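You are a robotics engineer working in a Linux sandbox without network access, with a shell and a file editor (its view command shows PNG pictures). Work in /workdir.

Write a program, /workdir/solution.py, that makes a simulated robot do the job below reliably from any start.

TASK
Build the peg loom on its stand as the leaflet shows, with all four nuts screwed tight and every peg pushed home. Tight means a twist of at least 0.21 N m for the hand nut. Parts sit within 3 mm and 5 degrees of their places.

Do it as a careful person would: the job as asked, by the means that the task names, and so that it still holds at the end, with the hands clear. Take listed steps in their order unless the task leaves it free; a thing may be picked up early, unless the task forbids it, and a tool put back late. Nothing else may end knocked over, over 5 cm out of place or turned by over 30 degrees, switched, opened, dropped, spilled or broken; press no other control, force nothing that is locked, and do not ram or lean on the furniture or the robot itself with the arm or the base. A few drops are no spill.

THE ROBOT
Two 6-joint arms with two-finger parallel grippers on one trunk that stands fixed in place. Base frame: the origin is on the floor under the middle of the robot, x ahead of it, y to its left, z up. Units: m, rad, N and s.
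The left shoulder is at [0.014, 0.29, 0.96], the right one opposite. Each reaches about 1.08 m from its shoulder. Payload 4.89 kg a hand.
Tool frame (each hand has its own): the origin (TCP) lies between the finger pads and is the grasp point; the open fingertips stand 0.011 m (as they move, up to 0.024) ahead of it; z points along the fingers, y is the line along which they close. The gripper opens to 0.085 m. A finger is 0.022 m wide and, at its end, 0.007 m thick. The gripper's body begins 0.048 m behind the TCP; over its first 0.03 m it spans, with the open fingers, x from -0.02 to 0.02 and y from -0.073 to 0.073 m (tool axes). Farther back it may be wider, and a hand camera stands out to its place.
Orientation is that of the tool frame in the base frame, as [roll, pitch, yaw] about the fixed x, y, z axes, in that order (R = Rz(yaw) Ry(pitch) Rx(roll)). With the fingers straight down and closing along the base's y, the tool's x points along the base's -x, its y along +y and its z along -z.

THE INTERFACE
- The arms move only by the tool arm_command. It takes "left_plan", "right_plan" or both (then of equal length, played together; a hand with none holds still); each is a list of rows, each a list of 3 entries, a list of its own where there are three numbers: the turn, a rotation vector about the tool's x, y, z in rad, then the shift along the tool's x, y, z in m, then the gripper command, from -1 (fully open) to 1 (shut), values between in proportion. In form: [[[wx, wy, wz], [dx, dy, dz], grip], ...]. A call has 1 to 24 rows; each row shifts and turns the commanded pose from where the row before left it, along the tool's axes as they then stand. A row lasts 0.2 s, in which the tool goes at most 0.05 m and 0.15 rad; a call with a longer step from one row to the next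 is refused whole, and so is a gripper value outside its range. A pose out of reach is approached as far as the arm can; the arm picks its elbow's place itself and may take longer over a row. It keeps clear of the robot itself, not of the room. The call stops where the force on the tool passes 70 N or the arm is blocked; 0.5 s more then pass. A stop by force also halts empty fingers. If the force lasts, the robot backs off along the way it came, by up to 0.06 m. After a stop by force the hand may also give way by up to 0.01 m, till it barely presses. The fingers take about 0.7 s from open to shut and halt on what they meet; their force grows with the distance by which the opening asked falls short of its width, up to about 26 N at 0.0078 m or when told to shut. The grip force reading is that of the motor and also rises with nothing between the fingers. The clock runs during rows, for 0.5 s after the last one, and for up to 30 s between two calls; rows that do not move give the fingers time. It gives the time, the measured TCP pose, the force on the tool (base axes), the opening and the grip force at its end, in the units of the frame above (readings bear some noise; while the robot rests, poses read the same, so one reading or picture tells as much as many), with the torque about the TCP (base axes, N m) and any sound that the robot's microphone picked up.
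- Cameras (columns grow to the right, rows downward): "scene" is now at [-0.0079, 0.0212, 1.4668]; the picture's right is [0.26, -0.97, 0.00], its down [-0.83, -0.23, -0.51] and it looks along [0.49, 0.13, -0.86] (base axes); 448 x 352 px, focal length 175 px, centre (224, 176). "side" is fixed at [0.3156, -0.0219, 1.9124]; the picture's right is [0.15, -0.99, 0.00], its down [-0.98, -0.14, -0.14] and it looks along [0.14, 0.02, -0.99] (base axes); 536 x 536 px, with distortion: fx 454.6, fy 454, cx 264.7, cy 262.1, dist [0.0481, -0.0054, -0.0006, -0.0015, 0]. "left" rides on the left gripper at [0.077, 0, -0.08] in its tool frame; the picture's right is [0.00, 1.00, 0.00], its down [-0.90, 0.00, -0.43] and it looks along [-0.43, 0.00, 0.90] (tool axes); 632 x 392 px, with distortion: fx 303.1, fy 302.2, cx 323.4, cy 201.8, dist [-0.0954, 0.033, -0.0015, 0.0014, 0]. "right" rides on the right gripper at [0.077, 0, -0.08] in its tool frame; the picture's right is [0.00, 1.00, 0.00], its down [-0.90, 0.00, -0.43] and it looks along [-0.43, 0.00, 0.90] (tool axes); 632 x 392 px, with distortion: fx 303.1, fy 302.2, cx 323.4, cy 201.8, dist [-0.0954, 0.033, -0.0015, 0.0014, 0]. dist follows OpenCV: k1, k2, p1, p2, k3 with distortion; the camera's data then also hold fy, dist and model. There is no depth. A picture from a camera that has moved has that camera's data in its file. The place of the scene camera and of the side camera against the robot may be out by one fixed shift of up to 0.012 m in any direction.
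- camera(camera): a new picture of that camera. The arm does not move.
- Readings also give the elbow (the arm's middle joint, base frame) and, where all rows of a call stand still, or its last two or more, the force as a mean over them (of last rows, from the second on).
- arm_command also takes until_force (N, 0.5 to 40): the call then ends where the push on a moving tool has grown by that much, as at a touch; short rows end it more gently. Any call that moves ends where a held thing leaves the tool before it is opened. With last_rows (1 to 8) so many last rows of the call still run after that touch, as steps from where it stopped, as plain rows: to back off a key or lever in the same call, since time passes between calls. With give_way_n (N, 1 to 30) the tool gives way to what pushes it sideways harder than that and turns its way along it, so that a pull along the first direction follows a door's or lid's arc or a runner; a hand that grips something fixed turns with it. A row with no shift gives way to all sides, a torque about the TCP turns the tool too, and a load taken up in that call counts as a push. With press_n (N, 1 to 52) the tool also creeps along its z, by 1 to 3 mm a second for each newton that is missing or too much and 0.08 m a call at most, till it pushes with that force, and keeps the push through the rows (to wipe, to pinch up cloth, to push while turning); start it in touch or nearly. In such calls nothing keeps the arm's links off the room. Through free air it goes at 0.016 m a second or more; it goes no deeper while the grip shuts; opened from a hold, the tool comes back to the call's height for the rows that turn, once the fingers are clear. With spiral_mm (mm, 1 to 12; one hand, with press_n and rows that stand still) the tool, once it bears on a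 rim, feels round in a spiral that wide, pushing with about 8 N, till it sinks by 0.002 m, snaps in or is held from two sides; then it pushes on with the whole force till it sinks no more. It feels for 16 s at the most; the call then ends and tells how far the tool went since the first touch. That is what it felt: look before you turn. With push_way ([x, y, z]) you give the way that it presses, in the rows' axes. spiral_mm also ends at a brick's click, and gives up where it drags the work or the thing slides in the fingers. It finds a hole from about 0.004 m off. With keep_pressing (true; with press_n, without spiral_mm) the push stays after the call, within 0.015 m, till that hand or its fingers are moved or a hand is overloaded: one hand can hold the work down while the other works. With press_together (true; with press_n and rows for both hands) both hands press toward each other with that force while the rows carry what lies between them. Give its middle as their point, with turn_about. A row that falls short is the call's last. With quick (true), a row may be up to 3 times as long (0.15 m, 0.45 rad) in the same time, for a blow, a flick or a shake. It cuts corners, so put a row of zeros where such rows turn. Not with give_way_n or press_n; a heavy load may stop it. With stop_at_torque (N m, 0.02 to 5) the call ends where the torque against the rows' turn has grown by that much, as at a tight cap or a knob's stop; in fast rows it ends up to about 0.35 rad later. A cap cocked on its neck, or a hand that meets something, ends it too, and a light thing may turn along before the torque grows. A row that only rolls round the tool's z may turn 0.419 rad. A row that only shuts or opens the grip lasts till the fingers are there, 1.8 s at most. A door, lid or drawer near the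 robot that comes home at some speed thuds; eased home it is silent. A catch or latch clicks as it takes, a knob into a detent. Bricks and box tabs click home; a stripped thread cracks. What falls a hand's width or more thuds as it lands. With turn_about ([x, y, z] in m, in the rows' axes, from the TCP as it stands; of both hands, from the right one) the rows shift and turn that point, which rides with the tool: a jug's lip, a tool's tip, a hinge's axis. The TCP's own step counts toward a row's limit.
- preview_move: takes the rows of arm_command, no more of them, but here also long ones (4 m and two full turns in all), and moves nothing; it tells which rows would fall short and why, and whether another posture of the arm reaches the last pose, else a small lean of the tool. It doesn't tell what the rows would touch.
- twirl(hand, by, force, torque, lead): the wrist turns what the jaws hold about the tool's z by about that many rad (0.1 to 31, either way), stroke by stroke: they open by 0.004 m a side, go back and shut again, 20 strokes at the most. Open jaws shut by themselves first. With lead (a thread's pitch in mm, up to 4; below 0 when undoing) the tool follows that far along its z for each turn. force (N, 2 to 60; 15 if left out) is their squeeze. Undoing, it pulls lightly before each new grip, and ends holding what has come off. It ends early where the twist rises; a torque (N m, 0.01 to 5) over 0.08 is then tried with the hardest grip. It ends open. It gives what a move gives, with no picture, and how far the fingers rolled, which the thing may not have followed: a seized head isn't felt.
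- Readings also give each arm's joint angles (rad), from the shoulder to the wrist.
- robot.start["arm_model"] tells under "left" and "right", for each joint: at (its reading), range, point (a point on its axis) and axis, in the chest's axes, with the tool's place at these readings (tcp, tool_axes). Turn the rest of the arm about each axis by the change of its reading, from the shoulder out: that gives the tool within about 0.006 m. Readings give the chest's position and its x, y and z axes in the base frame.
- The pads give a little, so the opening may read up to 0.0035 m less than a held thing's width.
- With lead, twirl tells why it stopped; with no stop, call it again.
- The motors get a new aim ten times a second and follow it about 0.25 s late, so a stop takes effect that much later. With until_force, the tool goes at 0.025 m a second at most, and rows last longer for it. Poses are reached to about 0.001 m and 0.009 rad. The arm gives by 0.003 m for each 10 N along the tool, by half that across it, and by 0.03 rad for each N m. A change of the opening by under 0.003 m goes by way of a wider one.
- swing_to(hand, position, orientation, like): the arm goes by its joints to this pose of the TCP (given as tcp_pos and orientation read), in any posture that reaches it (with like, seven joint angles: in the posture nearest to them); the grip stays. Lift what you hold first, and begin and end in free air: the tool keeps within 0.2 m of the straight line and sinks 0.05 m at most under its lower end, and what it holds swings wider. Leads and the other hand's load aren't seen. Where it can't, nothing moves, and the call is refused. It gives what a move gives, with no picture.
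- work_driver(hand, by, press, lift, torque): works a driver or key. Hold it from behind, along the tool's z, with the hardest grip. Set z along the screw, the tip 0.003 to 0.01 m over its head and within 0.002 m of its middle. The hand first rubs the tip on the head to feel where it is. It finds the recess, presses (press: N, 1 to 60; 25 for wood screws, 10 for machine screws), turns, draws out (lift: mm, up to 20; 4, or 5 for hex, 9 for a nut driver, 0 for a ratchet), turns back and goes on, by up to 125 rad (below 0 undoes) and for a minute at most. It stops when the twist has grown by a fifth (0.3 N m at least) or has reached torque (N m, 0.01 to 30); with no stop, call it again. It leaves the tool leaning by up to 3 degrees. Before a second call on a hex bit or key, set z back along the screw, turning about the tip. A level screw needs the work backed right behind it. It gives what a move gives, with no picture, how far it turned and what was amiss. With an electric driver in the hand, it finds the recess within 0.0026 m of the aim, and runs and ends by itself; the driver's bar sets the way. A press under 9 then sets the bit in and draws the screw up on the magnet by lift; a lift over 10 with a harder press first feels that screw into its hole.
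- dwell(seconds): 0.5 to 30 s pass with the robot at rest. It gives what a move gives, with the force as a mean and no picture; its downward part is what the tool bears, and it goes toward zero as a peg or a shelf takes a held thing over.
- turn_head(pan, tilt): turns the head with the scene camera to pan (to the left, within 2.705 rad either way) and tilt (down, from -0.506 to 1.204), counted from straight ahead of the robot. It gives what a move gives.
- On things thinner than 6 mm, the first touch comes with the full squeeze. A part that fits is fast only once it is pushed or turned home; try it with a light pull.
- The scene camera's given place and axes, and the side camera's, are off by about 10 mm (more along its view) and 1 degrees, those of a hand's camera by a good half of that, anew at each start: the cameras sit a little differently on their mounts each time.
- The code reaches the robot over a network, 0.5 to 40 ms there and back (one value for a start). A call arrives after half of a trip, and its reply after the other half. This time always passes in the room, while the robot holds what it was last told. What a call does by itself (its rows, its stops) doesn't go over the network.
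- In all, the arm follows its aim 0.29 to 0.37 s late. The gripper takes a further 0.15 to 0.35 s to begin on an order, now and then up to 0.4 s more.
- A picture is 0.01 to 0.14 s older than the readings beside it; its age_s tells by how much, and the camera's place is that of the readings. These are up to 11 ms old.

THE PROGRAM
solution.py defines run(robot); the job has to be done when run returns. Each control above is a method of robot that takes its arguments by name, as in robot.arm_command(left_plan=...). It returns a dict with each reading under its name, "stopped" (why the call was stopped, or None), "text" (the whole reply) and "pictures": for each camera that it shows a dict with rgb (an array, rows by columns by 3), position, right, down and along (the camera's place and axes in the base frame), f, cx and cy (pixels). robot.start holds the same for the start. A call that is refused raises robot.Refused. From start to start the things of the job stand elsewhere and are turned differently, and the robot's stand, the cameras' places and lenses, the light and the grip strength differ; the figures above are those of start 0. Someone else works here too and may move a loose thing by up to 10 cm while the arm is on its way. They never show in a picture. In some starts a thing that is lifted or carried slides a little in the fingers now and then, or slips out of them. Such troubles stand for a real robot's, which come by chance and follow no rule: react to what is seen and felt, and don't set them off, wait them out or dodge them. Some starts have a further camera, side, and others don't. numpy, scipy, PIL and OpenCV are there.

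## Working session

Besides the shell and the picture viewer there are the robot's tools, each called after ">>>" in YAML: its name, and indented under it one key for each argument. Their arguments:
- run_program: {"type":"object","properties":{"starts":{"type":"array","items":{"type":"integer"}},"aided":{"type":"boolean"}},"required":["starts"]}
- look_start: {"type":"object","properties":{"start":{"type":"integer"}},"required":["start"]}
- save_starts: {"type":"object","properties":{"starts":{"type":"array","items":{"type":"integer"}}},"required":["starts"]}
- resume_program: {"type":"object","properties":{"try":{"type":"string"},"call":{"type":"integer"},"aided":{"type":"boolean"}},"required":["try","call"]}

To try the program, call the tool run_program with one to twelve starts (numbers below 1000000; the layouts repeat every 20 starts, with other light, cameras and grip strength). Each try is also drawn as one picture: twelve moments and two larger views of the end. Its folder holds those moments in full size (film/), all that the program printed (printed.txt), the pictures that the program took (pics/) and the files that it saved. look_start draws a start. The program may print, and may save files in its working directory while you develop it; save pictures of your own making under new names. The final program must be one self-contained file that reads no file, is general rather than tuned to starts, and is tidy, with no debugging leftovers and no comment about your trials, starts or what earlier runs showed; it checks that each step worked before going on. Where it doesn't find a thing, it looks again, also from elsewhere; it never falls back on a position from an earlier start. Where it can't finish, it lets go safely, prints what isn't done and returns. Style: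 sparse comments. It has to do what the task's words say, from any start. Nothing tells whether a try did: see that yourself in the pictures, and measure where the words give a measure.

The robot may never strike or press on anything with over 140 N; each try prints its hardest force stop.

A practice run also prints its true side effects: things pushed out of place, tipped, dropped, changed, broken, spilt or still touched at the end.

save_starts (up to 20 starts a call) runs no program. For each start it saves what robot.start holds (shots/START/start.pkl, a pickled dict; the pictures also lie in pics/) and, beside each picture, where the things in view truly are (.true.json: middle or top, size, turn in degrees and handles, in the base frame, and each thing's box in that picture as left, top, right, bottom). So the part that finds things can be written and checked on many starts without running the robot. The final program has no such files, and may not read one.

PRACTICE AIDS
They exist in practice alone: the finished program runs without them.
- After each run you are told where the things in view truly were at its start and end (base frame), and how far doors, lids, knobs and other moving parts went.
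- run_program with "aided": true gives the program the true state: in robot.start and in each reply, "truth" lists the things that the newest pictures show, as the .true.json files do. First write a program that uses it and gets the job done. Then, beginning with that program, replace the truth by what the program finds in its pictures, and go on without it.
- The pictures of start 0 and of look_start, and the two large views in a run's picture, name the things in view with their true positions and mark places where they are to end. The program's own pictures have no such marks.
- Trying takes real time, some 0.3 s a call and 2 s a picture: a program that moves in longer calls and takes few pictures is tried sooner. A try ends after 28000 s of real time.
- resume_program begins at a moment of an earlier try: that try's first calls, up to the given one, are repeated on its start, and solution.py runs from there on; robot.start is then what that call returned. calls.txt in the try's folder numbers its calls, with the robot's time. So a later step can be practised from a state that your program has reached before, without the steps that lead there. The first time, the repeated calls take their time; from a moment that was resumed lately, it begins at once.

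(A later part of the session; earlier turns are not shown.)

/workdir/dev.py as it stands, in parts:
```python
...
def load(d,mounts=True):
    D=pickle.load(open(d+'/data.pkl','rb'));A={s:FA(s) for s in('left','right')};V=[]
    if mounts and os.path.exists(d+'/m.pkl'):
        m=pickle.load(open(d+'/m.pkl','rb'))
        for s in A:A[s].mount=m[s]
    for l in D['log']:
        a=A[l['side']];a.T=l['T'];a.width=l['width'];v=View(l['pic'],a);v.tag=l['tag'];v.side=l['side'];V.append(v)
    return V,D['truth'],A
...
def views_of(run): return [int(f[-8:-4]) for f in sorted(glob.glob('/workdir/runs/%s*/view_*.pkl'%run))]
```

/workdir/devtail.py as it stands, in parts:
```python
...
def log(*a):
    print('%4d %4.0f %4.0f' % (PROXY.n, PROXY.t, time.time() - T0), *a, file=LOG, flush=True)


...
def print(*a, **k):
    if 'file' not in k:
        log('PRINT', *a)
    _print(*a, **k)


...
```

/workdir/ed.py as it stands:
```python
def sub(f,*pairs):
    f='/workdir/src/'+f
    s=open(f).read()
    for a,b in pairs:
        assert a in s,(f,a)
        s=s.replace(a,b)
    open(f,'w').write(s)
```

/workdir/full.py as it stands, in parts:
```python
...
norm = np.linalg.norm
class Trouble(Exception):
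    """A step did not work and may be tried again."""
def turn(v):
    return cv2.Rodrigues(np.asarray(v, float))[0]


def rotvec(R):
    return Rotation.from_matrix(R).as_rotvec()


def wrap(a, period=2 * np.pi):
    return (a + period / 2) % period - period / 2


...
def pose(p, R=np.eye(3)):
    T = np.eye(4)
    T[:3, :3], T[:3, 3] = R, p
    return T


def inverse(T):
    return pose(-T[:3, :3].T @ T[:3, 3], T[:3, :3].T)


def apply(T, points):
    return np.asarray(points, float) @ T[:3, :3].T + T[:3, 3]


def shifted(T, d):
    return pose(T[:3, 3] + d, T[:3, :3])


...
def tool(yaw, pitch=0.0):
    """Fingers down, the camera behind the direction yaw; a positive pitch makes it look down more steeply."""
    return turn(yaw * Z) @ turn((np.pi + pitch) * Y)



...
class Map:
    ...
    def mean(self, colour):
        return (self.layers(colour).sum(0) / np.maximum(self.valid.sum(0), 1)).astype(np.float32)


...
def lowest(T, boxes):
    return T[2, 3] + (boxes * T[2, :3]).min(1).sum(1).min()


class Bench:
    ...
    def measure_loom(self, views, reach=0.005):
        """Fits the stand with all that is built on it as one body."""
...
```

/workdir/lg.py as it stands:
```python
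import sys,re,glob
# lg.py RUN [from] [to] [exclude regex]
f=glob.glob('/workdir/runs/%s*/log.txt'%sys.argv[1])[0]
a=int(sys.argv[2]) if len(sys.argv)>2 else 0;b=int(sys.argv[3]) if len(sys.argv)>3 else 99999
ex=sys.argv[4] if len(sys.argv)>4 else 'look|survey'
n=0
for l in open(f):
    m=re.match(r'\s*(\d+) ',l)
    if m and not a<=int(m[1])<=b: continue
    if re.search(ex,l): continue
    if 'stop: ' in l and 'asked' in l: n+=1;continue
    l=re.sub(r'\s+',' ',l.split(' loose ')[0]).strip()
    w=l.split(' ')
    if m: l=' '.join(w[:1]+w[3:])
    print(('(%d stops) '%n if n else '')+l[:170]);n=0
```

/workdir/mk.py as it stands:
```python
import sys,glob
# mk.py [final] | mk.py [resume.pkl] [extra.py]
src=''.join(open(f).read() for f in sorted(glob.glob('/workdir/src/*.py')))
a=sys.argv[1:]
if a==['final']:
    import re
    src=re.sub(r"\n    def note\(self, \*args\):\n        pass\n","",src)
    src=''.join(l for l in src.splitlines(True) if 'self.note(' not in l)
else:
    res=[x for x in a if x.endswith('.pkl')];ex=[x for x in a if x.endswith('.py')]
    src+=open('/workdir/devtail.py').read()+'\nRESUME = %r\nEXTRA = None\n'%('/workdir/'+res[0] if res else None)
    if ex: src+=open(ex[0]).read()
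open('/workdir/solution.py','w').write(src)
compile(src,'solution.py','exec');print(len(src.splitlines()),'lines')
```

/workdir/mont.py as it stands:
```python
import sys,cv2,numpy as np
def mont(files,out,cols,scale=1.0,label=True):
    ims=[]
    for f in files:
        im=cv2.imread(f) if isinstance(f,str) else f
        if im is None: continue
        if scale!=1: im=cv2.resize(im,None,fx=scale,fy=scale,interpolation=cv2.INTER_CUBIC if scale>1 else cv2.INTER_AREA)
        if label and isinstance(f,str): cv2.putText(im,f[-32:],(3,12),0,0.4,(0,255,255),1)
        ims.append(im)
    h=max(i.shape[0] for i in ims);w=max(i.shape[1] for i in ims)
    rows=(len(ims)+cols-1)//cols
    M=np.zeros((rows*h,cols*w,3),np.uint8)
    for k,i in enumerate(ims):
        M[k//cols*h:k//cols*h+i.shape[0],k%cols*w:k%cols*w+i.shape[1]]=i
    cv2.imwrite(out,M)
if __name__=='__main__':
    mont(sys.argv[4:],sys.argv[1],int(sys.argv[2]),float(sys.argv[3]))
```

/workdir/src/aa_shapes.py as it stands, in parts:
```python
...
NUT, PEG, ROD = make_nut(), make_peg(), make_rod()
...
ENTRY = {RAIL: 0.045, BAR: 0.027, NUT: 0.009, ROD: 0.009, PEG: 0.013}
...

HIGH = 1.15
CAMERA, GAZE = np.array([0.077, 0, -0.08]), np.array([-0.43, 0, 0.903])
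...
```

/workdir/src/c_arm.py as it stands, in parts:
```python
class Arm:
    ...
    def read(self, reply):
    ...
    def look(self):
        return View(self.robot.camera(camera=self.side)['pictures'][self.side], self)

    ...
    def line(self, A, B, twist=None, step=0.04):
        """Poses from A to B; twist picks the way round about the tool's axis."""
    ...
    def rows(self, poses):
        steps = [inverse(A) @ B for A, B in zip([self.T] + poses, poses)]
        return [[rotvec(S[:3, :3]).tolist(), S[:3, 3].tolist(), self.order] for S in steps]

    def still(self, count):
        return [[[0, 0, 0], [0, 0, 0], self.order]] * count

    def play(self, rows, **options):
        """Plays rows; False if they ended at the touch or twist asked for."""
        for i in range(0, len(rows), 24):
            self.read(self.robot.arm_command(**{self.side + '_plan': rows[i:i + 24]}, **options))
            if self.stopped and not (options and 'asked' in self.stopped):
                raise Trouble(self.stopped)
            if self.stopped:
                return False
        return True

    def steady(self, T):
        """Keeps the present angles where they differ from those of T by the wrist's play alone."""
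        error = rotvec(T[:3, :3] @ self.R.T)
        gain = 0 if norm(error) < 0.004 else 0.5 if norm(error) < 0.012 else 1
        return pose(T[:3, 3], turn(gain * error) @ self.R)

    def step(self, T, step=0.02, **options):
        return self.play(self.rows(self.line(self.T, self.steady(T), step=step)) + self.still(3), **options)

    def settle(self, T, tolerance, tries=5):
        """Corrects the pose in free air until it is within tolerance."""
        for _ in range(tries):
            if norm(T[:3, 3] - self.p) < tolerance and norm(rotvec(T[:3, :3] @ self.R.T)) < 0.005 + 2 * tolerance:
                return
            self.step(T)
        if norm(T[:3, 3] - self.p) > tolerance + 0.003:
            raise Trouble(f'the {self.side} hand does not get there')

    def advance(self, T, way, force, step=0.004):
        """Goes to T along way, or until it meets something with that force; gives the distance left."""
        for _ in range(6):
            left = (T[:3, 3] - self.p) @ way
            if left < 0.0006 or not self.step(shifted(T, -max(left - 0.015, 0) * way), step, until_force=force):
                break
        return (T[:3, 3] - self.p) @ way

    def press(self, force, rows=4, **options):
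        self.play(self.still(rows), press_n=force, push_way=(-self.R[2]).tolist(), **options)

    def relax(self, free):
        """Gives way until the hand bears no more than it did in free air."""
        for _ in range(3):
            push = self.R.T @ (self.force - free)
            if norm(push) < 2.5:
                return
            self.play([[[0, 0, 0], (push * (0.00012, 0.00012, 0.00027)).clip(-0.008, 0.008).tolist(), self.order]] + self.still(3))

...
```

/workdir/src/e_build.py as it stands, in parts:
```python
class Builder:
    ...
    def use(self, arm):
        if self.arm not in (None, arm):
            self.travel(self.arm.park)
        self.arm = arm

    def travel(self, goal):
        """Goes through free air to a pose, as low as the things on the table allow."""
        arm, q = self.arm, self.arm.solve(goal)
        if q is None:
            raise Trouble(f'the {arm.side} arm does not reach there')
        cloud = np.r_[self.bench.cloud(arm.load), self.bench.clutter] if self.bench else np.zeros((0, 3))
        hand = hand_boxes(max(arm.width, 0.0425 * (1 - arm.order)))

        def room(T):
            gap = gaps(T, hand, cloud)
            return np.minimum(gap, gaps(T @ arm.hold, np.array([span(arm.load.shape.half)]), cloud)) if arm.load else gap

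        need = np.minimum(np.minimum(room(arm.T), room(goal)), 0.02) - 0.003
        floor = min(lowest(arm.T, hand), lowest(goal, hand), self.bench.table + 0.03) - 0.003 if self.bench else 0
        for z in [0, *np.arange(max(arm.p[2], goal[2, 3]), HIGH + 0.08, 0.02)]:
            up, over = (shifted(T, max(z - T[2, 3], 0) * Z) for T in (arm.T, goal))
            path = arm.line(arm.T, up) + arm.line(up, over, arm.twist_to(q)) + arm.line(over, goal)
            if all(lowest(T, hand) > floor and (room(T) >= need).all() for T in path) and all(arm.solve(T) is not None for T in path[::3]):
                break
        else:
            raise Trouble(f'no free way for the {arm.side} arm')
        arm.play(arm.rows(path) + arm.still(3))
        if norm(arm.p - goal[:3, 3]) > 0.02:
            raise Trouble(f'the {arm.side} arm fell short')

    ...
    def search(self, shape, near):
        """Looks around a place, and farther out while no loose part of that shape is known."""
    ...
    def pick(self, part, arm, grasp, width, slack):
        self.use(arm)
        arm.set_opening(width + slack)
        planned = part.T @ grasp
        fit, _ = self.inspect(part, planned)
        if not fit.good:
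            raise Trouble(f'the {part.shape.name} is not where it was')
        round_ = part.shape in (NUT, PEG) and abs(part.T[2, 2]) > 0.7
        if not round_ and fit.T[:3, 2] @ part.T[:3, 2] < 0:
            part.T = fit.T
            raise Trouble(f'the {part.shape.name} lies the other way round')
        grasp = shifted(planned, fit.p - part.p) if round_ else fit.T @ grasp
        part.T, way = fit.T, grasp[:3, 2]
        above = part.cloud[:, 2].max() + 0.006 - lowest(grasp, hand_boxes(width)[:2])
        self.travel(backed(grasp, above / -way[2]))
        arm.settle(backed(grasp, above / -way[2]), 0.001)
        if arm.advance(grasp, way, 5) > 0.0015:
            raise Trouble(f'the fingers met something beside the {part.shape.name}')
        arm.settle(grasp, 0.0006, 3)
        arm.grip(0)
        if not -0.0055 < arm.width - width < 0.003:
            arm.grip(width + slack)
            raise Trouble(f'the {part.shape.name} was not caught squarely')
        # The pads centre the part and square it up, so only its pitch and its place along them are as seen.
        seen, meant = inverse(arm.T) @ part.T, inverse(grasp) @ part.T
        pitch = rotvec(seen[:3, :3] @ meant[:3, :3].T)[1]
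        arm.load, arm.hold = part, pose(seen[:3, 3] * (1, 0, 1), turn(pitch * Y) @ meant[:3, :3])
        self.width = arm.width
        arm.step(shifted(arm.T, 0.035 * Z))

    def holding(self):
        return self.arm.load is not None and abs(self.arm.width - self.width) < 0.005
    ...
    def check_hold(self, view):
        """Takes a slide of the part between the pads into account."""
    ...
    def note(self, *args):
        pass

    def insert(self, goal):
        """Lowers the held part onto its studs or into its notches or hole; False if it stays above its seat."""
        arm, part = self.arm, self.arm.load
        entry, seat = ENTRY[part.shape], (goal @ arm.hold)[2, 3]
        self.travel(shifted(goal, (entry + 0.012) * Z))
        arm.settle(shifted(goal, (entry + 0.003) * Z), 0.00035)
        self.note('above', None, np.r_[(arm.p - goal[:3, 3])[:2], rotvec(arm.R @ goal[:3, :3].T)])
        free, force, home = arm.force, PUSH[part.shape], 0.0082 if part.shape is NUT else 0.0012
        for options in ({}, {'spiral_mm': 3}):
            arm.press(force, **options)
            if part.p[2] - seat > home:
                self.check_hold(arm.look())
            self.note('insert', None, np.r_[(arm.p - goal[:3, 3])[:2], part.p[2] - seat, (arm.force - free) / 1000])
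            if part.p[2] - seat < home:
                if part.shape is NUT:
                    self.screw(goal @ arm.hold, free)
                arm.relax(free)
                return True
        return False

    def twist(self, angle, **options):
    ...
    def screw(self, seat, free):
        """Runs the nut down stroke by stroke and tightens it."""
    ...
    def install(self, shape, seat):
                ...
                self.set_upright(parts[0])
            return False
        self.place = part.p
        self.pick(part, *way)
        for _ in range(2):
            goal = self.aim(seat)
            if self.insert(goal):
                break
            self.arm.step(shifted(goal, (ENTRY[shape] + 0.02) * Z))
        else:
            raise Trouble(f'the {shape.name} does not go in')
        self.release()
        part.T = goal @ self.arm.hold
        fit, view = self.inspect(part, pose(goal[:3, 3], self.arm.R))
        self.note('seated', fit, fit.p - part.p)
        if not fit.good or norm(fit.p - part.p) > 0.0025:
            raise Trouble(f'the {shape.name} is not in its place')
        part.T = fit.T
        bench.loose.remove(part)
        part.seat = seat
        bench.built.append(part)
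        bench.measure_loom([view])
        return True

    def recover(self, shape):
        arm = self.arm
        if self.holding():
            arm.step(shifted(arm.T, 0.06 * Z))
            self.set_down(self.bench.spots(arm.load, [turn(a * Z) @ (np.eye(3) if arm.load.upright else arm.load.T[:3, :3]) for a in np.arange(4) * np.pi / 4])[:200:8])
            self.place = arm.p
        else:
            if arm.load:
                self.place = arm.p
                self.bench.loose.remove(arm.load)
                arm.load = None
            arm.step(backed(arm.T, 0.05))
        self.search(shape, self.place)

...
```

```bash
cd /workdir && python - <<'EOF'
import re,numpy as np
L=[l for l in open('runs/026_start0/log.txt') if 'err' in l]
for i,l in enumerate(L):
    v=[np.array(x.split(),float) for x in re.findall(r'\[(.*?)\]',l)]
    if i<32 : print(l.split()[3:5],' '.join('%5.1f'%x for x in v[0]),'|',' '.join('%3.0f'%x for x in v[1]),'|',' '.join('%3.0f'%x for x in v[2]))
for k in range(4,9):
    E=np.array([re.findall(r'\[(.*?)\]',l)[0].split() for l in L[8*k:8*k+8]],float)
    print(k%3,np.linalg.norm(E[:,:2],axis=1).round(1),np.abs(E[:,5]).round(0),np.linalg.norm(E[:,3:5],axis=1).round(0))
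EOF
```

```text
['0', '1.0']   1.0  -0.6  -6.4  -2.8  -1.9   2.7 |  -1  10   5  18  -2  -2 |  -1   7   7  21  -7   2
['0', '1.0']  -0.5   0.1  -0.6   6.9   1.3   2.7 |   2   2  -2  -5   6  -5 |   0   2  -4  -7   7  -2
['0', '1.0']  -0.3  -0.6  -0.6  -1.8  -1.8   2.7 |   1   0   2   5  -1  -3 |   1   3  -1   0   0 -11
['0', '1.0']  -0.6   0.3   0.6  -1.8  -1.8  -6.3 |  -0  -3   4   3  -1   7 |   2  -7   8  10   5   7
['0', '1.0']   0.8  -0.4  -0.6  -4.6   6.2   2.7 |  -3   3  -4  -5  -7  -0 |  -5   4  -3  -3 -14   6
['0', '1.0']  -0.1   0.2   0.0   7.1  -0.9   2.7 |   2   1  -2  -3   7  -5 |   3   2  -5  -9   7 -11
['0', '1.0']  -0.1   0.3   0.0  -1.8  -1.8  -6.3 |  -1  -1   3   4  -1   7 |   0   0   0   0   0   9
['0', '1.0']  -0.1   0.3   0.0  -1.8  -1.8   2.7 |  -1  -1   3   4  -1  -2 |   0   0   1   2   0   0
['1', '0.5']  -0.2  -0.6 -10.1   4.3   4.7   1.2 |   3  26  11  34   2  -3 |   7  30  12  38   7  -7
['1', '0.5']   0.4   0.0   1.3  -4.0   0.6   1.2 |  -2  -3  -2  -5  -2   1 |   1   4  -3  -2   0  -2
['1', '0.5']  -0.7   0.7   1.1  -4.0   0.6   1.2 |  -3  -6   1  -4  -2   2 |  -5  -7   2  -3   0   5
['1', '0.5']  -0.1  -1.2   0.3  -4.0   0.6   1.2 |   2   0  -1  -1  -2  -2 |  -5   0   0  -5 -10   6
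['1', '0.5']   0.6  -0.2   0.0   6.4  -3.3   1.2 |   2   2  -1   2   3  -3 |   2   0   3  10   3 -11
['1', '0.5']  -0.5  -0.4   0.0   4.0   3.7  -6.8 |   2   0  -1  -3   2   1 |   5   1  -5  -5   7   4
['1', '0.5']  -0.5  -0.3   0.0  -3.5   2.5   1.2 |  -0  -1   0  -1  -2  -0 |   0  -1  -2 -11  -3   0
['1', '0.5']   1.2   0.0   0.0  -1.6  -6.4   1.2 |  -1   2  -0   5  -0   0 |  -2   1   5  16  -4   3
['2', '1']  -0.2   1.4  -8.5   2.0  -2.8   3.0 |  -2  12  12  27   2  -2 |  -4  10  19  37   4  -5
['2', '0.0']   0.8  -1.4   0.6   0.9   5.2  -6.0 |   2   1  -4  -3   0  -2 |   2   4  -3  -2   0  -2
['2', '0.0']  -0.5  -0.7   0.7   0.9   5.2  -6.0 |   1  -2  -0  -2   0  -1 |   2  -5   0  -3   0  -1
['2', '0.0']   0.3   0.5  -1.3   0.9   5.2  -6.0 |  -1   2   1   3  -0   1 |  -2   1   2   3   0   1
['2', '0.0']   0.3  -0.8   0.0   0.9   5.2  -6.0 |   1   1  -2  -0   0  -1 |   2   0  -2  -1   0  -1
['2', '0.0']   0.2   0.5  -0.2   0.9   5.2  -6.0 |  -1   0   0   1  -0   1 |  -2   0   2   1   0   1
['2', '0.0']   0.4  -0.4  -0.1   0.9   5.2  -6.0 |   1   1  -1  -0   0  -1 |   0   2   0   2   0   0
['2', '0.0']  -0.0  -0.8   0.6   0.9   5.2  -6.0 |   1  -1  -1  -2   0  -1 |   2   0  -4  -3   0  -1
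['3', '1.0']   0.9  -0.6  -9.8  -2.1  -3.5  -0.7 |   0  15   9  28  -2   1 |   0  16   7  23   0  -2
['3', '1.0']   0.4   0.2  -0.5  -2.1  -3.5  -0.7 |  -1  -0   3   7  -2   2 |   0   0   6  12  -4   9
['3', '1.0']  -0.6   0.8   0.4   2.1   4.5   6.3 |  -1  -1  -2  -7   2  -6 |  -1  -2   1   0   0  -7
['3', '1.0']  -0.2  -0.2   0.1   2.1   4.5  -2.6 |   1   1  -4  -7   2   2 |   1   6 -10 -17   5  -4
['3', '1.0']  -0.3  -0.1   0.1  -4.1  -5.5  -3.7 |  -1  -3   6   9  -4   5 |   0  -6  10  14  -3   9
['3', '1.0']   0.6   0.1   0.0   0.0   1.6   4.4 |  -0   2  -3  -3  -0  -4 |   0   0   0   0   0   0
['3', '1.0']   0.6   0.1   0.0   0.0   1.6   4.4 |  -0   2  -3  -3  -0  -4 |   0   0   0   0   0  -9
['3', '1.0']   0.6   0.1   0.0   0.0   1.6  -4.6 |  -0   2  -3  -3  -0   5 |   0   2  -3   0   0   0
1 [2.2 0.9 0.8 0.7 0.4 0.6 0.9 1. ] [5. 4. 4. 3. 3. 3. 3. 5.] [5. 6. 6. 2. 2. 2. 2. 2.]
2 [1.2 1.6 0.7 0.5 0.5 0.5 0.2 0.2] [5. 4. 4. 4. 4. 4. 4. 4.] [3. 3. 3. 3. 3. 3. 3. 3.]
0 [1.3 1.  1.  0.2 1.1 1.1 0.7 0.6] [2. 2. 2. 7. 2. 2. 2. 5.] [3. 3. 3. 7. 6. 2. 2. 6.]
1 [0.8 0.8 1.8 1.  0.2 0.9 0.2 0.7] [1. 1. 1. 1. 1. 1. 1. 1.] [5. 5. 3. 3. 3. 3. 7. 7.]
2 [3.1 1.7 1.3 0.6 0.6 0.6 0.2 0.9] [2. 2. 2. 2. 2. 2. 2. 2.] [2. 2. 2. 2. 2. 2. 2. 2.]
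```

```bash
cd /workdir && cat > t7.py <<'EOF'
from dev import *
E=[]
for r in('024','025'):
  for n in views_of(r):
    d=pickle.load(open(glob.glob('/workdir/runs/%s*/view_%04d.pkl'%(r,n))[0],'rb'));T=d['T']
    E.append(np.r_[T[:3,3],Rotation.from_matrix(T[:3,:3]).as_euler('xyz')])
E=np.array(E);print(E[:12])
for k in range(6):
    S=np.arange(0.0004,0.003,1e-6) if k<3 else np.arange(0.006,0.012,1e-6)
    x=E[:,k] if k!=3 else wrap(E[:,k]-np.pi)
    c=np.abs(np.exp(2j*np.pi*x[None]/S[:,None]).mean(1));print(k,S[c.argmax()],c.max().round(2),len(x))
import re
L=[l for l in open('runs/026_start0/log.txt') if 'err' in l]
rng=np.random.default_rng(0)
for k in range(9):
    p=[rng.uniform(0.4,0.65),rng.uniform(-0.05,0.3)];R=tool(rng.uniform(-1.6,1.6))
    e=np.array([re.findall(r'\[(.*?)\]',l)[0].split() for l in L[8*k:8*k+8]],float)
    if k in(2,5,8,0):
        et=e[:,:3]@R
        print(k,'cmd',et[:-1].round(1).T.tolist(),'\n  got',(-np.diff(et,axis=0)).round(1).T.tolist())
EOF
python t7.py
```

```text
[[ 0.4692  0.2877  0.9184  3.141  -0.002   2.929 ]
 [ 0.4881  0.106   0.8739 -3.138   0.001  -3.14  ]
 [ 0.4609  0.2096  0.9379  3.14    0.     -3.14  ]
 [ 0.4742  0.4258  0.9174  3.1412  0.004  -3.1   ]
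 [ 0.4938  0.1147  0.874  -3.138  -0.002  -3.136 ]
 [ 0.4617  0.0131  0.938  -3.1412  0.     -3.14  ]
 [ 0.4143  0.3553  0.9209  3.14    0.      3.099 ]
 [ 0.4932  0.1103  0.875   3.141  -0.002   1.574 ]
 [ 0.4926  0.1087  0.8742  3.138  -0.012   1.583 ]
 [ 0.4649  0.3893  1.0117 -3.138  -0.304   2.827 ]
 [ 0.4006  0.3735  0.9718  3.14   -0.098  -2.148 ]
 [ 0.4228  0.435   0.9731 -3.14   -0.095   1.525 ]]
0 0.0006350000000000058 0.35 54
1 0.0011340000000000178 0.38 54
2 0.0006360000000000057 0.33 54
3 0.011999000000000797 0.37 54
4 0.011476000000000727 0.23 54
5 0.007930000000000256 0.39 54
0 cmd [[-0.7, 0.2, -0.5, 0.4, -0.5, 0.2, 0.3], [1.0, -0.4, -0.3, -0.5, 0.8, -0.0, -0.0], [6.4, 0.6, 0.6, -0.6, 0.6, -0.0, -0.0]] 
  got [[-0.8, 0.7, -0.9, 0.8, -0.7, -0.1, -0.0], [1.4, -0.1, 0.2, -1.3, 0.8, -0.0, -0.0], [5.8, -0.0, 1.2, -1.2, 0.6, 0.0, -0.0]]
2 cmd [[0.0, -0.6, 0.6, -0.3, -0.1, -0.2, -0.3], [1.4, -1.5, -0.6, 0.5, -0.8, 0.5, -0.4], [8.5, -0.6, -0.7, 1.3, 0.0, 0.2, 0.1]] 
  got [[0.6, -1.2, 1.0, -0.2, 0.1, 0.1, -0.5], [2.9, -0.9, -1.1, 1.3, -1.3, 0.9, 0.3], [9.1, 0.1, -2.0, 1.3, -0.2, 0.1, 0.7]]
5 cmd [[1.0, -1.4, 0.6, -0.5, -0.5, 0.5, -0.2], [0.7, -0.7, -0.3, -0.1, -0.1, -0.1, -0.0], [8.3, 0.4, 0.4, -0.7, -0.7, 0.3, -0.4]] 
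  got [[2.4, -2.1, 1.1, -0.0, -1.0, 0.7, -0.0], [1.4, -0.4, -0.3, -0.0, 0.1, -0.1, -0.0], [7.9, 0.0, 1.1, -0.0, -1.0, 0.7, 0.1]]
8 cmd [[-2.2, 1.4, -1.0, 0.1, 0.0, -0.3, -0.2], [-2.1, 1.0, 0.8, -0.5, -0.5, 0.5, 0.1], [7.9, 0.2, 0.2, 1.5, 0.4, -1.6, -0.5]] 
  got [[-3.6, 2.4, -1.1, 0.1, 0.3, -0.1, -0.3], [-3.1, 0.1, 1.4, 0.0, -1.1, 0.4, 1.0], [7.7, -0.0, -1.3, 1.1, 2.0, -1.1, -1.0]]
```

```bash
cd /workdir && python - <<'EOF'
from ed import sub
s=open('src/c_arm.py').read()
a=s.index("    def steady(");b=s.index("    def advance(")
s=s[:a]+'''    def steady(self, T):
        """The nearest pose that the wrist can hold: it turns in steps about each of the tool's axes."""
        error = rotvec(self.R.T @ T[:3, :3])
        return pose(T[:3, 3], self.R @ turn(WRIST_STEP * np.round(error / WRIST_STEP) * (np.abs(error) > 0.56 * WRIST_STEP)))

    def step(self, T, step=0.02, **options):
        return self.play(self.rows(self.line(self.T, self.steady(T), step=step)) + self.still(3), **options)

    def settle(self, T, tolerance, tries=7):
        """Corrects the pose in free air until the point between the fingertips is within tolerance."""
        for i in range(tries + 1):
            near = self.steady(T)
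            error = apply(T, 0.025 * Z) - apply(pose(self.p, near[:3, :3]), 0.025 * Z)
            if i == tries or norm(error * (1, 1, 0.5)) < tolerance and np.allclose(near[:3, :3], self.R):
                break
            self.step(pose(self.p + error * np.where(np.abs(error) < 0.002, 0.65, 1), T[:3, :3]))
        if norm(error) > tolerance + 0.003:
            raise Trouble(f'the {self.side} hand does not get there')

'''+s[b:]
a=s.index("    def press(");b=s.index("    def relax(")
s=s[:a]+'''    def press(self, force, rows=8, **options):
        """Pushes down until the hand bears with that force and sinks no more."""
        for _ in range(8):
            before = self.p[2]
            self.play(self.still(rows), press_n=force, push_way=(-self.R[2]).tolist(), **options)
            if options or before - self.p[2] < 0.004 and self.force[2] > 0.6 * force:
                return

'''+s[b:]
s=s.replace("""            if self.stopped and not (options and 'asked' in self.stopped):
""","""            if self.stopped and not (options and 'asked' in self.stopped or 'spiral_mm' in options and not re.search('limit|left the', self.stopped)):
""")
open('src/c_arm.py','w').write(s)
sub('aa_shapes.py',("HIGH = 1.15","HIGH, WRIST_STEP = 1.15, 0.009"))
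sub('e_build.py',
("""        for options in ({}, {'spiral_mm': 3}):
            arm.press(force, **options)
            if part.p[2] - seat > home:
                self.check_hold(arm.look())
            self.note('insert', None, np.r_[(arm.p - goal[:3, 3])[:2], part.p[2] - seat, (arm.force - free) / 1000])
            if part.p[2] - seat < home:
                if part.shape is NUT:
                    self.screw(goal @ arm.hold, free)
                arm.relax(free)
                return True
        return False
""","""        arm.press(force)
        if part.p[2] - seat > home:
            self.check_hold(arm.look())
        self.note('insert', None, np.r_[(arm.p - goal[:3, 3])[:2], part.p[2] - seat, (arm.force - free) / 1000])
        if part.p[2] - seat > max(home, entry - 0.003):
            arm.press(force, 4, spiral_mm=3)
            self.note('spiral', None, np.r_[(arm.p - goal[:3, 3])[:2], part.p[2] - seat, (arm.force - free) / 1000])
        if part.p[2] - seat > home:
            arm.press(1.5 * force)
        if part.p[2] - seat > home:
            return False
        if part.shape is NUT:
            self.screw(goal @ arm.hold, free)
        arm.relax(free)
        return True
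"""),
("arm.settle(shifted(goal, (entry + 0.003) * Z), 0.00035)","arm.settle(shifted(goal, (entry + 0.003) * Z), 0.00045)"),
("""            self.arm.step(shifted(goal, (ENTRY[shape] + 0.02) * Z))
""","""            self.lift()
"""),
("""        arm.step(shifted(arm.T, 0.035 * Z))

""","""        self.lift()

    def lift(self):
        \"\"\"Raises the held part straight up until it is clear of all that is next to it.\"\"\"
        arm = self.arm
        cloud, body = self.bench.cloud(arm.load), arm.load.cloud
        near = cloud[cKDTree(body[:, :2]).query(cloud[:, :2])[0] < 0.012, 2]
        arm.step(shifted(arm.T, np.clip(near.max(initial=0) + 0.02 - body[:, 2].min(), 0.035, 0.08) * Z))

"""),
("""            arm.step(shifted(arm.T, 0.06 * Z))
            self.set_down""","""            self.lift()
            self.set_down"""),
("""        self.note('seated', fit, fit.p - part.p)
        if not fit.good or norm(fit.p - part.p) > 0.0025:
            raise Trouble(f'the {shape.name} is not in its place')
        part.T = fit.T
        bench.loose.remove(part)
        part.seat = seat
        bench.built.append(part)
        bench.measure_loom([view])
        return True
""","""        part.T = fit.T
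        bench.measure_loom([view])
        self.note('seated', fit, fit.p - (bench.stand.T @ seat)[:3, 3])
        if not fit.good or norm(fit.p - (bench.stand.T @ seat)[:3, 3]) > 0.0025:
            raise Trouble(f'the {shape.name} is not in its place')
        bench.loose.remove(part)
        part.seat = seat
        bench.built.append(part)
        bench.measure_loom([view])
        return True
"""),
("        part.T = goal @ self.arm.hold\n","        part.T = pose([*part.p[:2], (goal @ self.arm.hold)[2, 3]], (goal @ self.arm.hold)[:3, :3])\n"),
("""            if all(lowest(T, hand) > floor and (room(T) >= need).all() for T in path) and""","""            if all(lowest(T, hand) > floor and (room(T) >= need).all() for T in path) and"""),
)
EOF
python mk.py runs/022_start0/state_0048.pkl
```

```text
1454 lines
```

>>> resume_program:
  try: "022_start0"
  call: 48

```text
start 0: the program ran to its end; ended at 398 s after 159 calls; force stops 0; side effects: loom nut3 is still touched; picture: runs/027_start0/film.png
truly, at the start (base frame, m): loom stand middle [0.492, 0.11, 0.773], turned -90.0 degrees; notched rail middle [0.504, 0.284, 0.749], turned 168.0 degrees; peg bar middle [0.444, 0.354, 0.749], turned -2.0 degrees; lease rod middle [0.301, 0.163, 0.758], turned -89.0 degrees; warp peg middle [0.302, -0.248, 0.76], turned -75.0 degrees; warp peg middle [0.655, -0.158, 0.76], turned -60.0 degrees; warp peg middle [0.378, -0.239, 0.76], turned -24.0 degrees; warp peg middle [0.275, -0.198, 0.76], turned -45.0 degrees; warp peg middle [0.421, -0.181, 0.76], turned 166.0 degrees; notched rail middle [0.507, 0.426, 0.749], turned 2.0 degrees; peg bar middle [0.452, 0.495, 0.749], turned 10.0 degrees; lease rod middle [0.345, 0.164, 0.758],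 turned -89.0 degrees; warp peg middle [0.641, -0.195, 0.76], turned 171.0 degrees; warp peg middle [0.606, -0.256, 0.76], turned -65.0 degrees; warp peg middle [0.436, -0.255, 0.76], turned -75.0 degrees; warp peg middle [0.373, -0.16, 0.76], turned 7.0 degrees
truly, at the end (base frame, m): loom stand middle [0.498, 0.131, 0.809], turned -84.0 degrees; notched rail middle [0.488, 0.228, 0.834], turned -175.0 degrees; peg bar middle [0.579, 0.135, 0.828], turned -84.0 degrees; lease rod middle [0.301, 0.163, 0.758], turned -89.0 degrees; warp peg middle [0.302, -0.248, 0.76], turned -75.0 degrees; warp peg middle [0.655, -0.158, 0.76], turned -60.0 degrees; warp peg middle [0.378, -0.239, 0.76], turned -24.0 degrees; warp peg middle [0.275, -0.198, 0.76], turned -45.0 degrees; warp peg middle [0.421, -0.181, 0.76], turned 166.0 degrees; notched rail middle [0.508, 0.037, 0.777], turned 5.0 degrees; peg bar middle [0.416, 0.12, 0.818], turned -84.0 degrees; lease rod middle [0.345, 0.164, 0.758], turned -89.0 degrees; warp peg middle [0.641, -0.195, 0.76], turned 171.0 degrees; warp peg middle [0.606, -0.256, 0.76], turned -65.0 degrees; warp peg middle [0.436, -0.255, 0.76], turned -75.0 degrees; warp peg middle [0.373, -0.16, 0.76], turned 7.0 degrees
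trying again: the nut does not go in
not finished: no free place for the nut
```

```bash
cd /workdir && python lg.py 027 0 2000 | head -70
```

```text
48 install rail [ 0. 100.] built 0
48 pick left rail at [503.62 284.57 749.09] slack 0.014
61 hold q0.57 m0.87 n210 [-0.17 0. -0.57 -1.25]
61 loom w0.89 q0.98 m0.50 n417 [-0.63 0.46 0.46]
69 above [ 0.31 1.17 -0.59 0.75 -1.34]
73 insert [ 1.11 0.67 0.27 -2.2 -0.5 10.5 ]
79 loom w0.61 q0.79 m0.50 n421 [-0.18 0.69 1.1 ]
79 seated q0.94 m0.95 n207 [ 0.25 -0.16 0. ]
79 loom w0.71 q0.85 m0.69 n638 [ 0.05 -0.06 -1.89]
79 install rail [ 0. -100.] built 1
79 pick left rail at [506.25 426.32 749.09] slack 0.014
92 hold q0.51 m0.87 n211 [-0.15 -0. -0.46 4.02]
92 loom w0.74 q0.86 m0.74 n556 [ 0.2 -0.14 0.21]
95 above [-0.25 -0.12 -1.59 -0. 4.41]
98 insert [-0.05 -0.32 -0.3 -1.4 0.7 7.4 ]
105 loom w0.62 q0.84 m0.69 n489 [-0.02 -0.24 -0.49]
105 seated q0.93 m0.95 n206 [-0.7 0.84 -0. ]
105 loom w0.65 q0.77 m0.72 n766 [-0.26 0.35 -3.07]
105 install bar [82. 0.] built 2
105 pick left bar at [443.77 354.56 749.09] slack 0.014
118 hold q0.82 m0.98 n173 [-0.41 -0. -0.05 -5.34]
118 loom w0.67 q0.85 m0.71 n468 [ 0.68 -0.04 5.49]
118 guide q0.81 m0.50 n226 [ 0.29 -0.29 -2.93]
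125 above [ 0.38 -0.12 -1.34 1.59 -1.97]
128 insert [ 0.88 -0.22 0.25 -3.2 1.9 7. ]
136 loom w0.75 q0.88 m0.66 n560 [-0.17 0.29 -1.76]
136 seated q0.95 m0.97 n262 [-0.14 -0.56 0. ]
136 loom w0.81 q0.91 m0.83 n845 [-0.15 -0.14 -2.86]
136 install bar [-82. 0.] built 3
136 pick left bar at [451.67 495.62 749.09] slack 0.014
146 hold q0.90 m0.94 n171 [-0.94 0. 0.03 -8.16]
146 loom w0.79 q0.90 m0.85 n599 [ 0.46 -0.15 0.95]
146 guide q0.85 m0.50 n228 [ 0.01 -0.34 3.7 ]
154 above [ 0.63 0.41 -1.15 -3.59 -2.98]
157 insert [ 0.93 0.11 -0.23 -1.6 -1.6 7.9 ]
163 loom w0.79 q0.90 m0.85 n750 [-0.42 0.08 -1.5 ]
163 seated q0.89 m0.97 n264 [1.2 0.07 0. ]
163 loom w0.70 q0.75 m0.85 n1018 [ 0.16 -0.02 0.81]
163 install nut [ 82. 100.] built 4
163 pick left nut at [419.62 -82.57 749.09] slack 0.014
178 hold q0.71 m0.69 n86 [ 2.23 0. -2.24 0. ]
178 loom w0.60 q0.79 m0.77 n509 [-0.05 -0.39 1.96]
178 guide q0.77 m0.50 n17 [ 0.2 -0.58 -17.4 ]
186 above [-0.47 0.47 -0.02 -0.59 0.33]
188 hold q0.80 m0.86 n85 [-0.19 -0. 0.82 0. ]
188 insert [-0.47 0.57 8.62 -1. 0.6 5.7 ]
189 stop: stopped in row 4 (left hand): it sank and bears again, or is held from two sides; the commanded pose is now the measured one {'press_n': 5, 'push_way': [-0.0019
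189 spiral [-1.47 4.07 8.53 -1.5 0.9 1.4 ]
193 hold q0.51 m0.73 n86 [ 4.54 0. -3.96 0. ]
193 loom w0.71 q0.88 m0.80 n516 [ 0.15 6.35 34.69]
193 guide q0.54 m0.50 n8 [ 0.13 0.39 -7.69]
201 above [-0.36 -0.7 4.02 3.57 1.64]
203 hold q0.28 m0.34 n87 [ 3.68 0. -5.86 0. ]
203 insert [-0.56 -0.5 11.47 0.2 -0.6 -3.2 ]
204 stop: stopped in row 4 (left hand): it sank and bears again, or is held from two sides; the commanded pose is now the measured one {'press_n': 5, 'push_way': [0.00199
204 spiral [-0.16 -2.4 9.38 2. 1.1 -7.7 ]
206 ! install the nut does not go in
206 PRINT trying again: the nut does not go in
206 recover
207 set_down
207 ! set_down no free place for the nut
207 ! recover no free place for the nut
207 PRINT not finished: no free place for the nut
207 end
```

```bash
cd /workdir && cat > x1.py <<'EOF'


def EXTRA(b):
    b.use(b.arms[0])
    arm = b.arm
    rng = np.random.default_rng(1)
    for k in range(3):
        T = pose([rng.uniform(0.4, 0.65), rng.uniform(-0.05, 0.3), 0.86], tool(rng.uniform(-1.6, 1.6)))
        b.travel(shifted(T, 0.02 * Z))
        arm.play(arm.still(10))
        T0, c = arm.T, np.zeros(3)
        for i in range(12):
            d = np.array([0, 0, 0.02]) if i == 0 else np.array([0.0003, 0, 0]) if k == 0 else np.array([0, 0.0003 * (-1) ** (i // 6), 0]) if k == 1 else np.r_[rng.uniform(-0.001, 0.001, 2), 0]
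            c += d
            arm.play([[[0, 0, 0], d.tolist(), -1]] + arm.still(3))
            e = [apply(inverse(T0), arm.p) - c]
            for j in range(2 if i < 5 else 0):
                arm.play(arm.still(2))
                e.append(apply(inverse(T0), arm.p) - c)
            log(k, 'cmd', (1000 * c).round(1), 'err', *(1000 * np.array(e)).round(1))
EOF
python mk.py runs/022_start0/state_0048.pkl x1.py
```

```text
1474 lines
```

>>> resume_program:
  try: "022_start0"
  call: 48

```text
start 0: the program ran to its end; ended at 215 s after 73 calls; force stops 0; side effects: none; picture: runs/028_start0/film.png
truly, at the start (base frame, m): loom stand middle [0.492, 0.11, 0.773], turned -90.0 degrees; notched rail middle [0.504, 0.284, 0.749], turned 168.0 degrees; peg bar middle [0.444, 0.354, 0.749], turned -2.0 degrees; lease rod middle [0.301, 0.163, 0.758], turned -89.0 degrees; warp peg middle [0.302, -0.248, 0.76], turned -75.0 degrees; warp peg middle [0.655, -0.158, 0.76], turned -60.0 degrees; warp peg middle [0.378, -0.239, 0.76], turned -24.0 degrees; warp peg middle [0.275, -0.198, 0.76], turned -45.0 degrees; warp peg middle [0.421, -0.181, 0.76], turned 166.0 degrees; notched rail middle [0.507, 0.426, 0.749], turned 2.0 degrees; peg bar middle [0.452, 0.495, 0.749], turned 10.0 degrees; lease rod middle [0.345, 0.164, 0.758], turned -89.0 degrees; warp peg middle [0.641, -0.195, 0.76], turned 171.0 degrees; warp peg middle [0.606, -0.256, 0.76], turned -65.0 degrees; warp peg middle [0.436, -0.255, 0.76], turned -75.0 degrees; warp peg middle [0.373, -0.16, 0.76], turned 7.0 degrees
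truly, at the end (base frame, m): loom stand middle [0.492, 0.11, 0.773], turned -90.0 degrees; notched rail middle [0.504, 0.284, 0.749], turned 168.0 degrees; peg bar middle [0.444, 0.354, 0.749], turned -2.0 degrees; lease rod middle [0.301, 0.163, 0.758], turned -89.0 degrees; warp peg middle [0.302, -0.248, 0.76], turned -75.0 degrees; warp peg middle [0.655, -0.158, 0.76], turned -60.0 degrees; warp peg middle [0.378, -0.239, 0.76], turned -24.0 degrees; warp peg middle [0.275, -0.198, 0.76], turned -45.0 degrees; warp peg middle [0.421, -0.181, 0.76], turned 166.0 degrees; notched rail middle [0.507, 0.426, 0.749], turned 2.0 degrees; peg bar middle [0.452, 0.495, 0.749], turned 10.0 degrees; lease rod middle [0.345, 0.164, 0.758], turned -89.0 degrees; warp peg middle [0.641, -0.195, 0.76], turned 171.0 degrees; warp peg middle [0.606, -0.256, 0.76], turned -65.0 degrees; warp peg middle [0.436, -0.255, 0.76], turned -75.0 degrees; warp peg middle [0.373, -0.16, 0.76], turned 7.0 degrees
```

```bash
cd /workdir && python lg.py 028
```

```text
54 0 cmd [ 0. 0. 20.] err [ 0. 0.1 -0.7] [ 0. 0.1 -0.8] [ 0. 0.1 -0.8]
57 0 cmd [ 0.3 0. 20. ] err [-0.3 0.1 -0.8] [-0.3 0.1 -0.8] [-0.3 0.1 -0.8]
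60 0 cmd [ 0.6 0. 20. ] err [ 0.1 -0.3 -0.8] [ 0.1 -0.3 -0.8] [ 0.1 -0.3 -0.8]
63 0 cmd [ 0.9 0. 20. ] err [-0.2 -0.3 -0.8] [-0.2 -0.3 -0.8] [-0.2 -0.3 -0.8]
66 0 cmd [ 1.2 0. 20. ] err [-0.4 -0.4 0.3] [-0.4 -0.4 0.3] [-0.4 -0.4 0.3]
67 0 cmd [ 1.5 0. 20. ] err [ 0.2 -0.2 0.5]
68 0 cmd [ 1.8 0. 20. ] err [-0.1 -0.2 0.5]
69 0 cmd [ 2.1 0. 20. ] err [-0.4 -1.2 0.3]
70 0 cmd [ 2.4 0. 20. ] err [-0.7 -1.2 0.3]
71 0 cmd [ 2.7 0. 20. ] err [ 0.3 -1. 1.2]
72 0 cmd [ 3. 0. 20.] err [-0. -1. 1.2]
73 0 cmd [ 3.3 0. 20. ] err [-0.3 -1. 1.2]
78 1 cmd [ 0. 0. 20.] err [0.7 0.6 0.3] [0.7 0.6 0.3] [0.7 0.6 0.3]
81 1 cmd [ 0. 0.3 20. ] err [1.2 1.3 1.2] [1.1 1.2 1.3] [1.1 1.2 1.3]
84 1 cmd [ 0. 0.6 20. ] err [1.1 0.9 1.3] [1.1 0.9 1.3] [1.1 0.9 1.3]
87 1 cmd [ 0. 0.9 20. ] err [0.3 1.2 2.2] [0.3 1.2 2.2] [0.3 1.2 2.2]
90 1 cmd [ 0. 1.2 20. ] err [0.9 1.9 2. ] [0.9 1.8 2.1] [0.9 1.8 2. ]
91 1 cmd [ 0. 1.5 20. ] err [0.7 1.4 3.1]
92 1 cmd [ 0. 1.2 20. ] err [0.3 1.1 2.3]
93 1 cmd [ 0. 0.9 20. ] err [0.3 1.3 2.3]
94 1 cmd [ 0. 0.6 20. ] err [0.3 1.6 2.3]
95 1 cmd [ 0. 0.3 20. ] err [-0.2 1. 2.4]
96 1 cmd [ 0. 0. 20.] err [0.7 0.9 2.1]
97 1 cmd [ 0. -0.3 20. ] err [0.7 1.2 2.1]
102 2 cmd [ 0. 0. 20.] err [ 2.9 -0.7 -0.6] [ 2.8 -0.6 -0.6] [ 2.8 -0.6 -0.6]
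105 2 cmd [-0.9 0.5 20. ] err [ 3.1 -0.9 -0.5] [ 3.1 -0.9 -0.5] [ 3.1 -0.9 -0.5]
108 2 cmd [-0.9 0.2 20. ] err [ 3. -0.8 0.5] [ 3. -0.8 0.5] [ 3. -0.8 0.5]
111 2 cmd [-0.3 -0.2 20. ] err [ 2.4 -1.2 1.5] [ 2.4 -1.2 1.5] [ 2.4 -1.2 1.5]
114 2 cmd [-0.4 -1. 20. ] err [ 2.4 -1.6 1.6] [ 2.3 -1.6 1.5] [ 2.3 -1.6 1.6]
115 2 cmd [-0.6 -1.6 20. ] err [ 1.3 -1.8 0.5]
116 2 cmd [-1.1 -1.1 20. ] err [ 0.9 -2.1 0.6]
117 2 cmd [-1.5 -1.1 20. ] err [ 1.5 -1.1 0.7]
118 2 cmd [-0.5 -0.2 20. ] err [ 1.6 -1.1 0.5]
119 2 cmd [-0.1 -0.1 20. ] err [ 1.1 -1.2 0.5]
120 2 cmd [-0.5 -0.8 20. ] err [ 1.4 -1.7 0.7]
121 2 cmd [ 0.4 -0.7 20. ] err [ 0.7 -1.7 -0.4]
```

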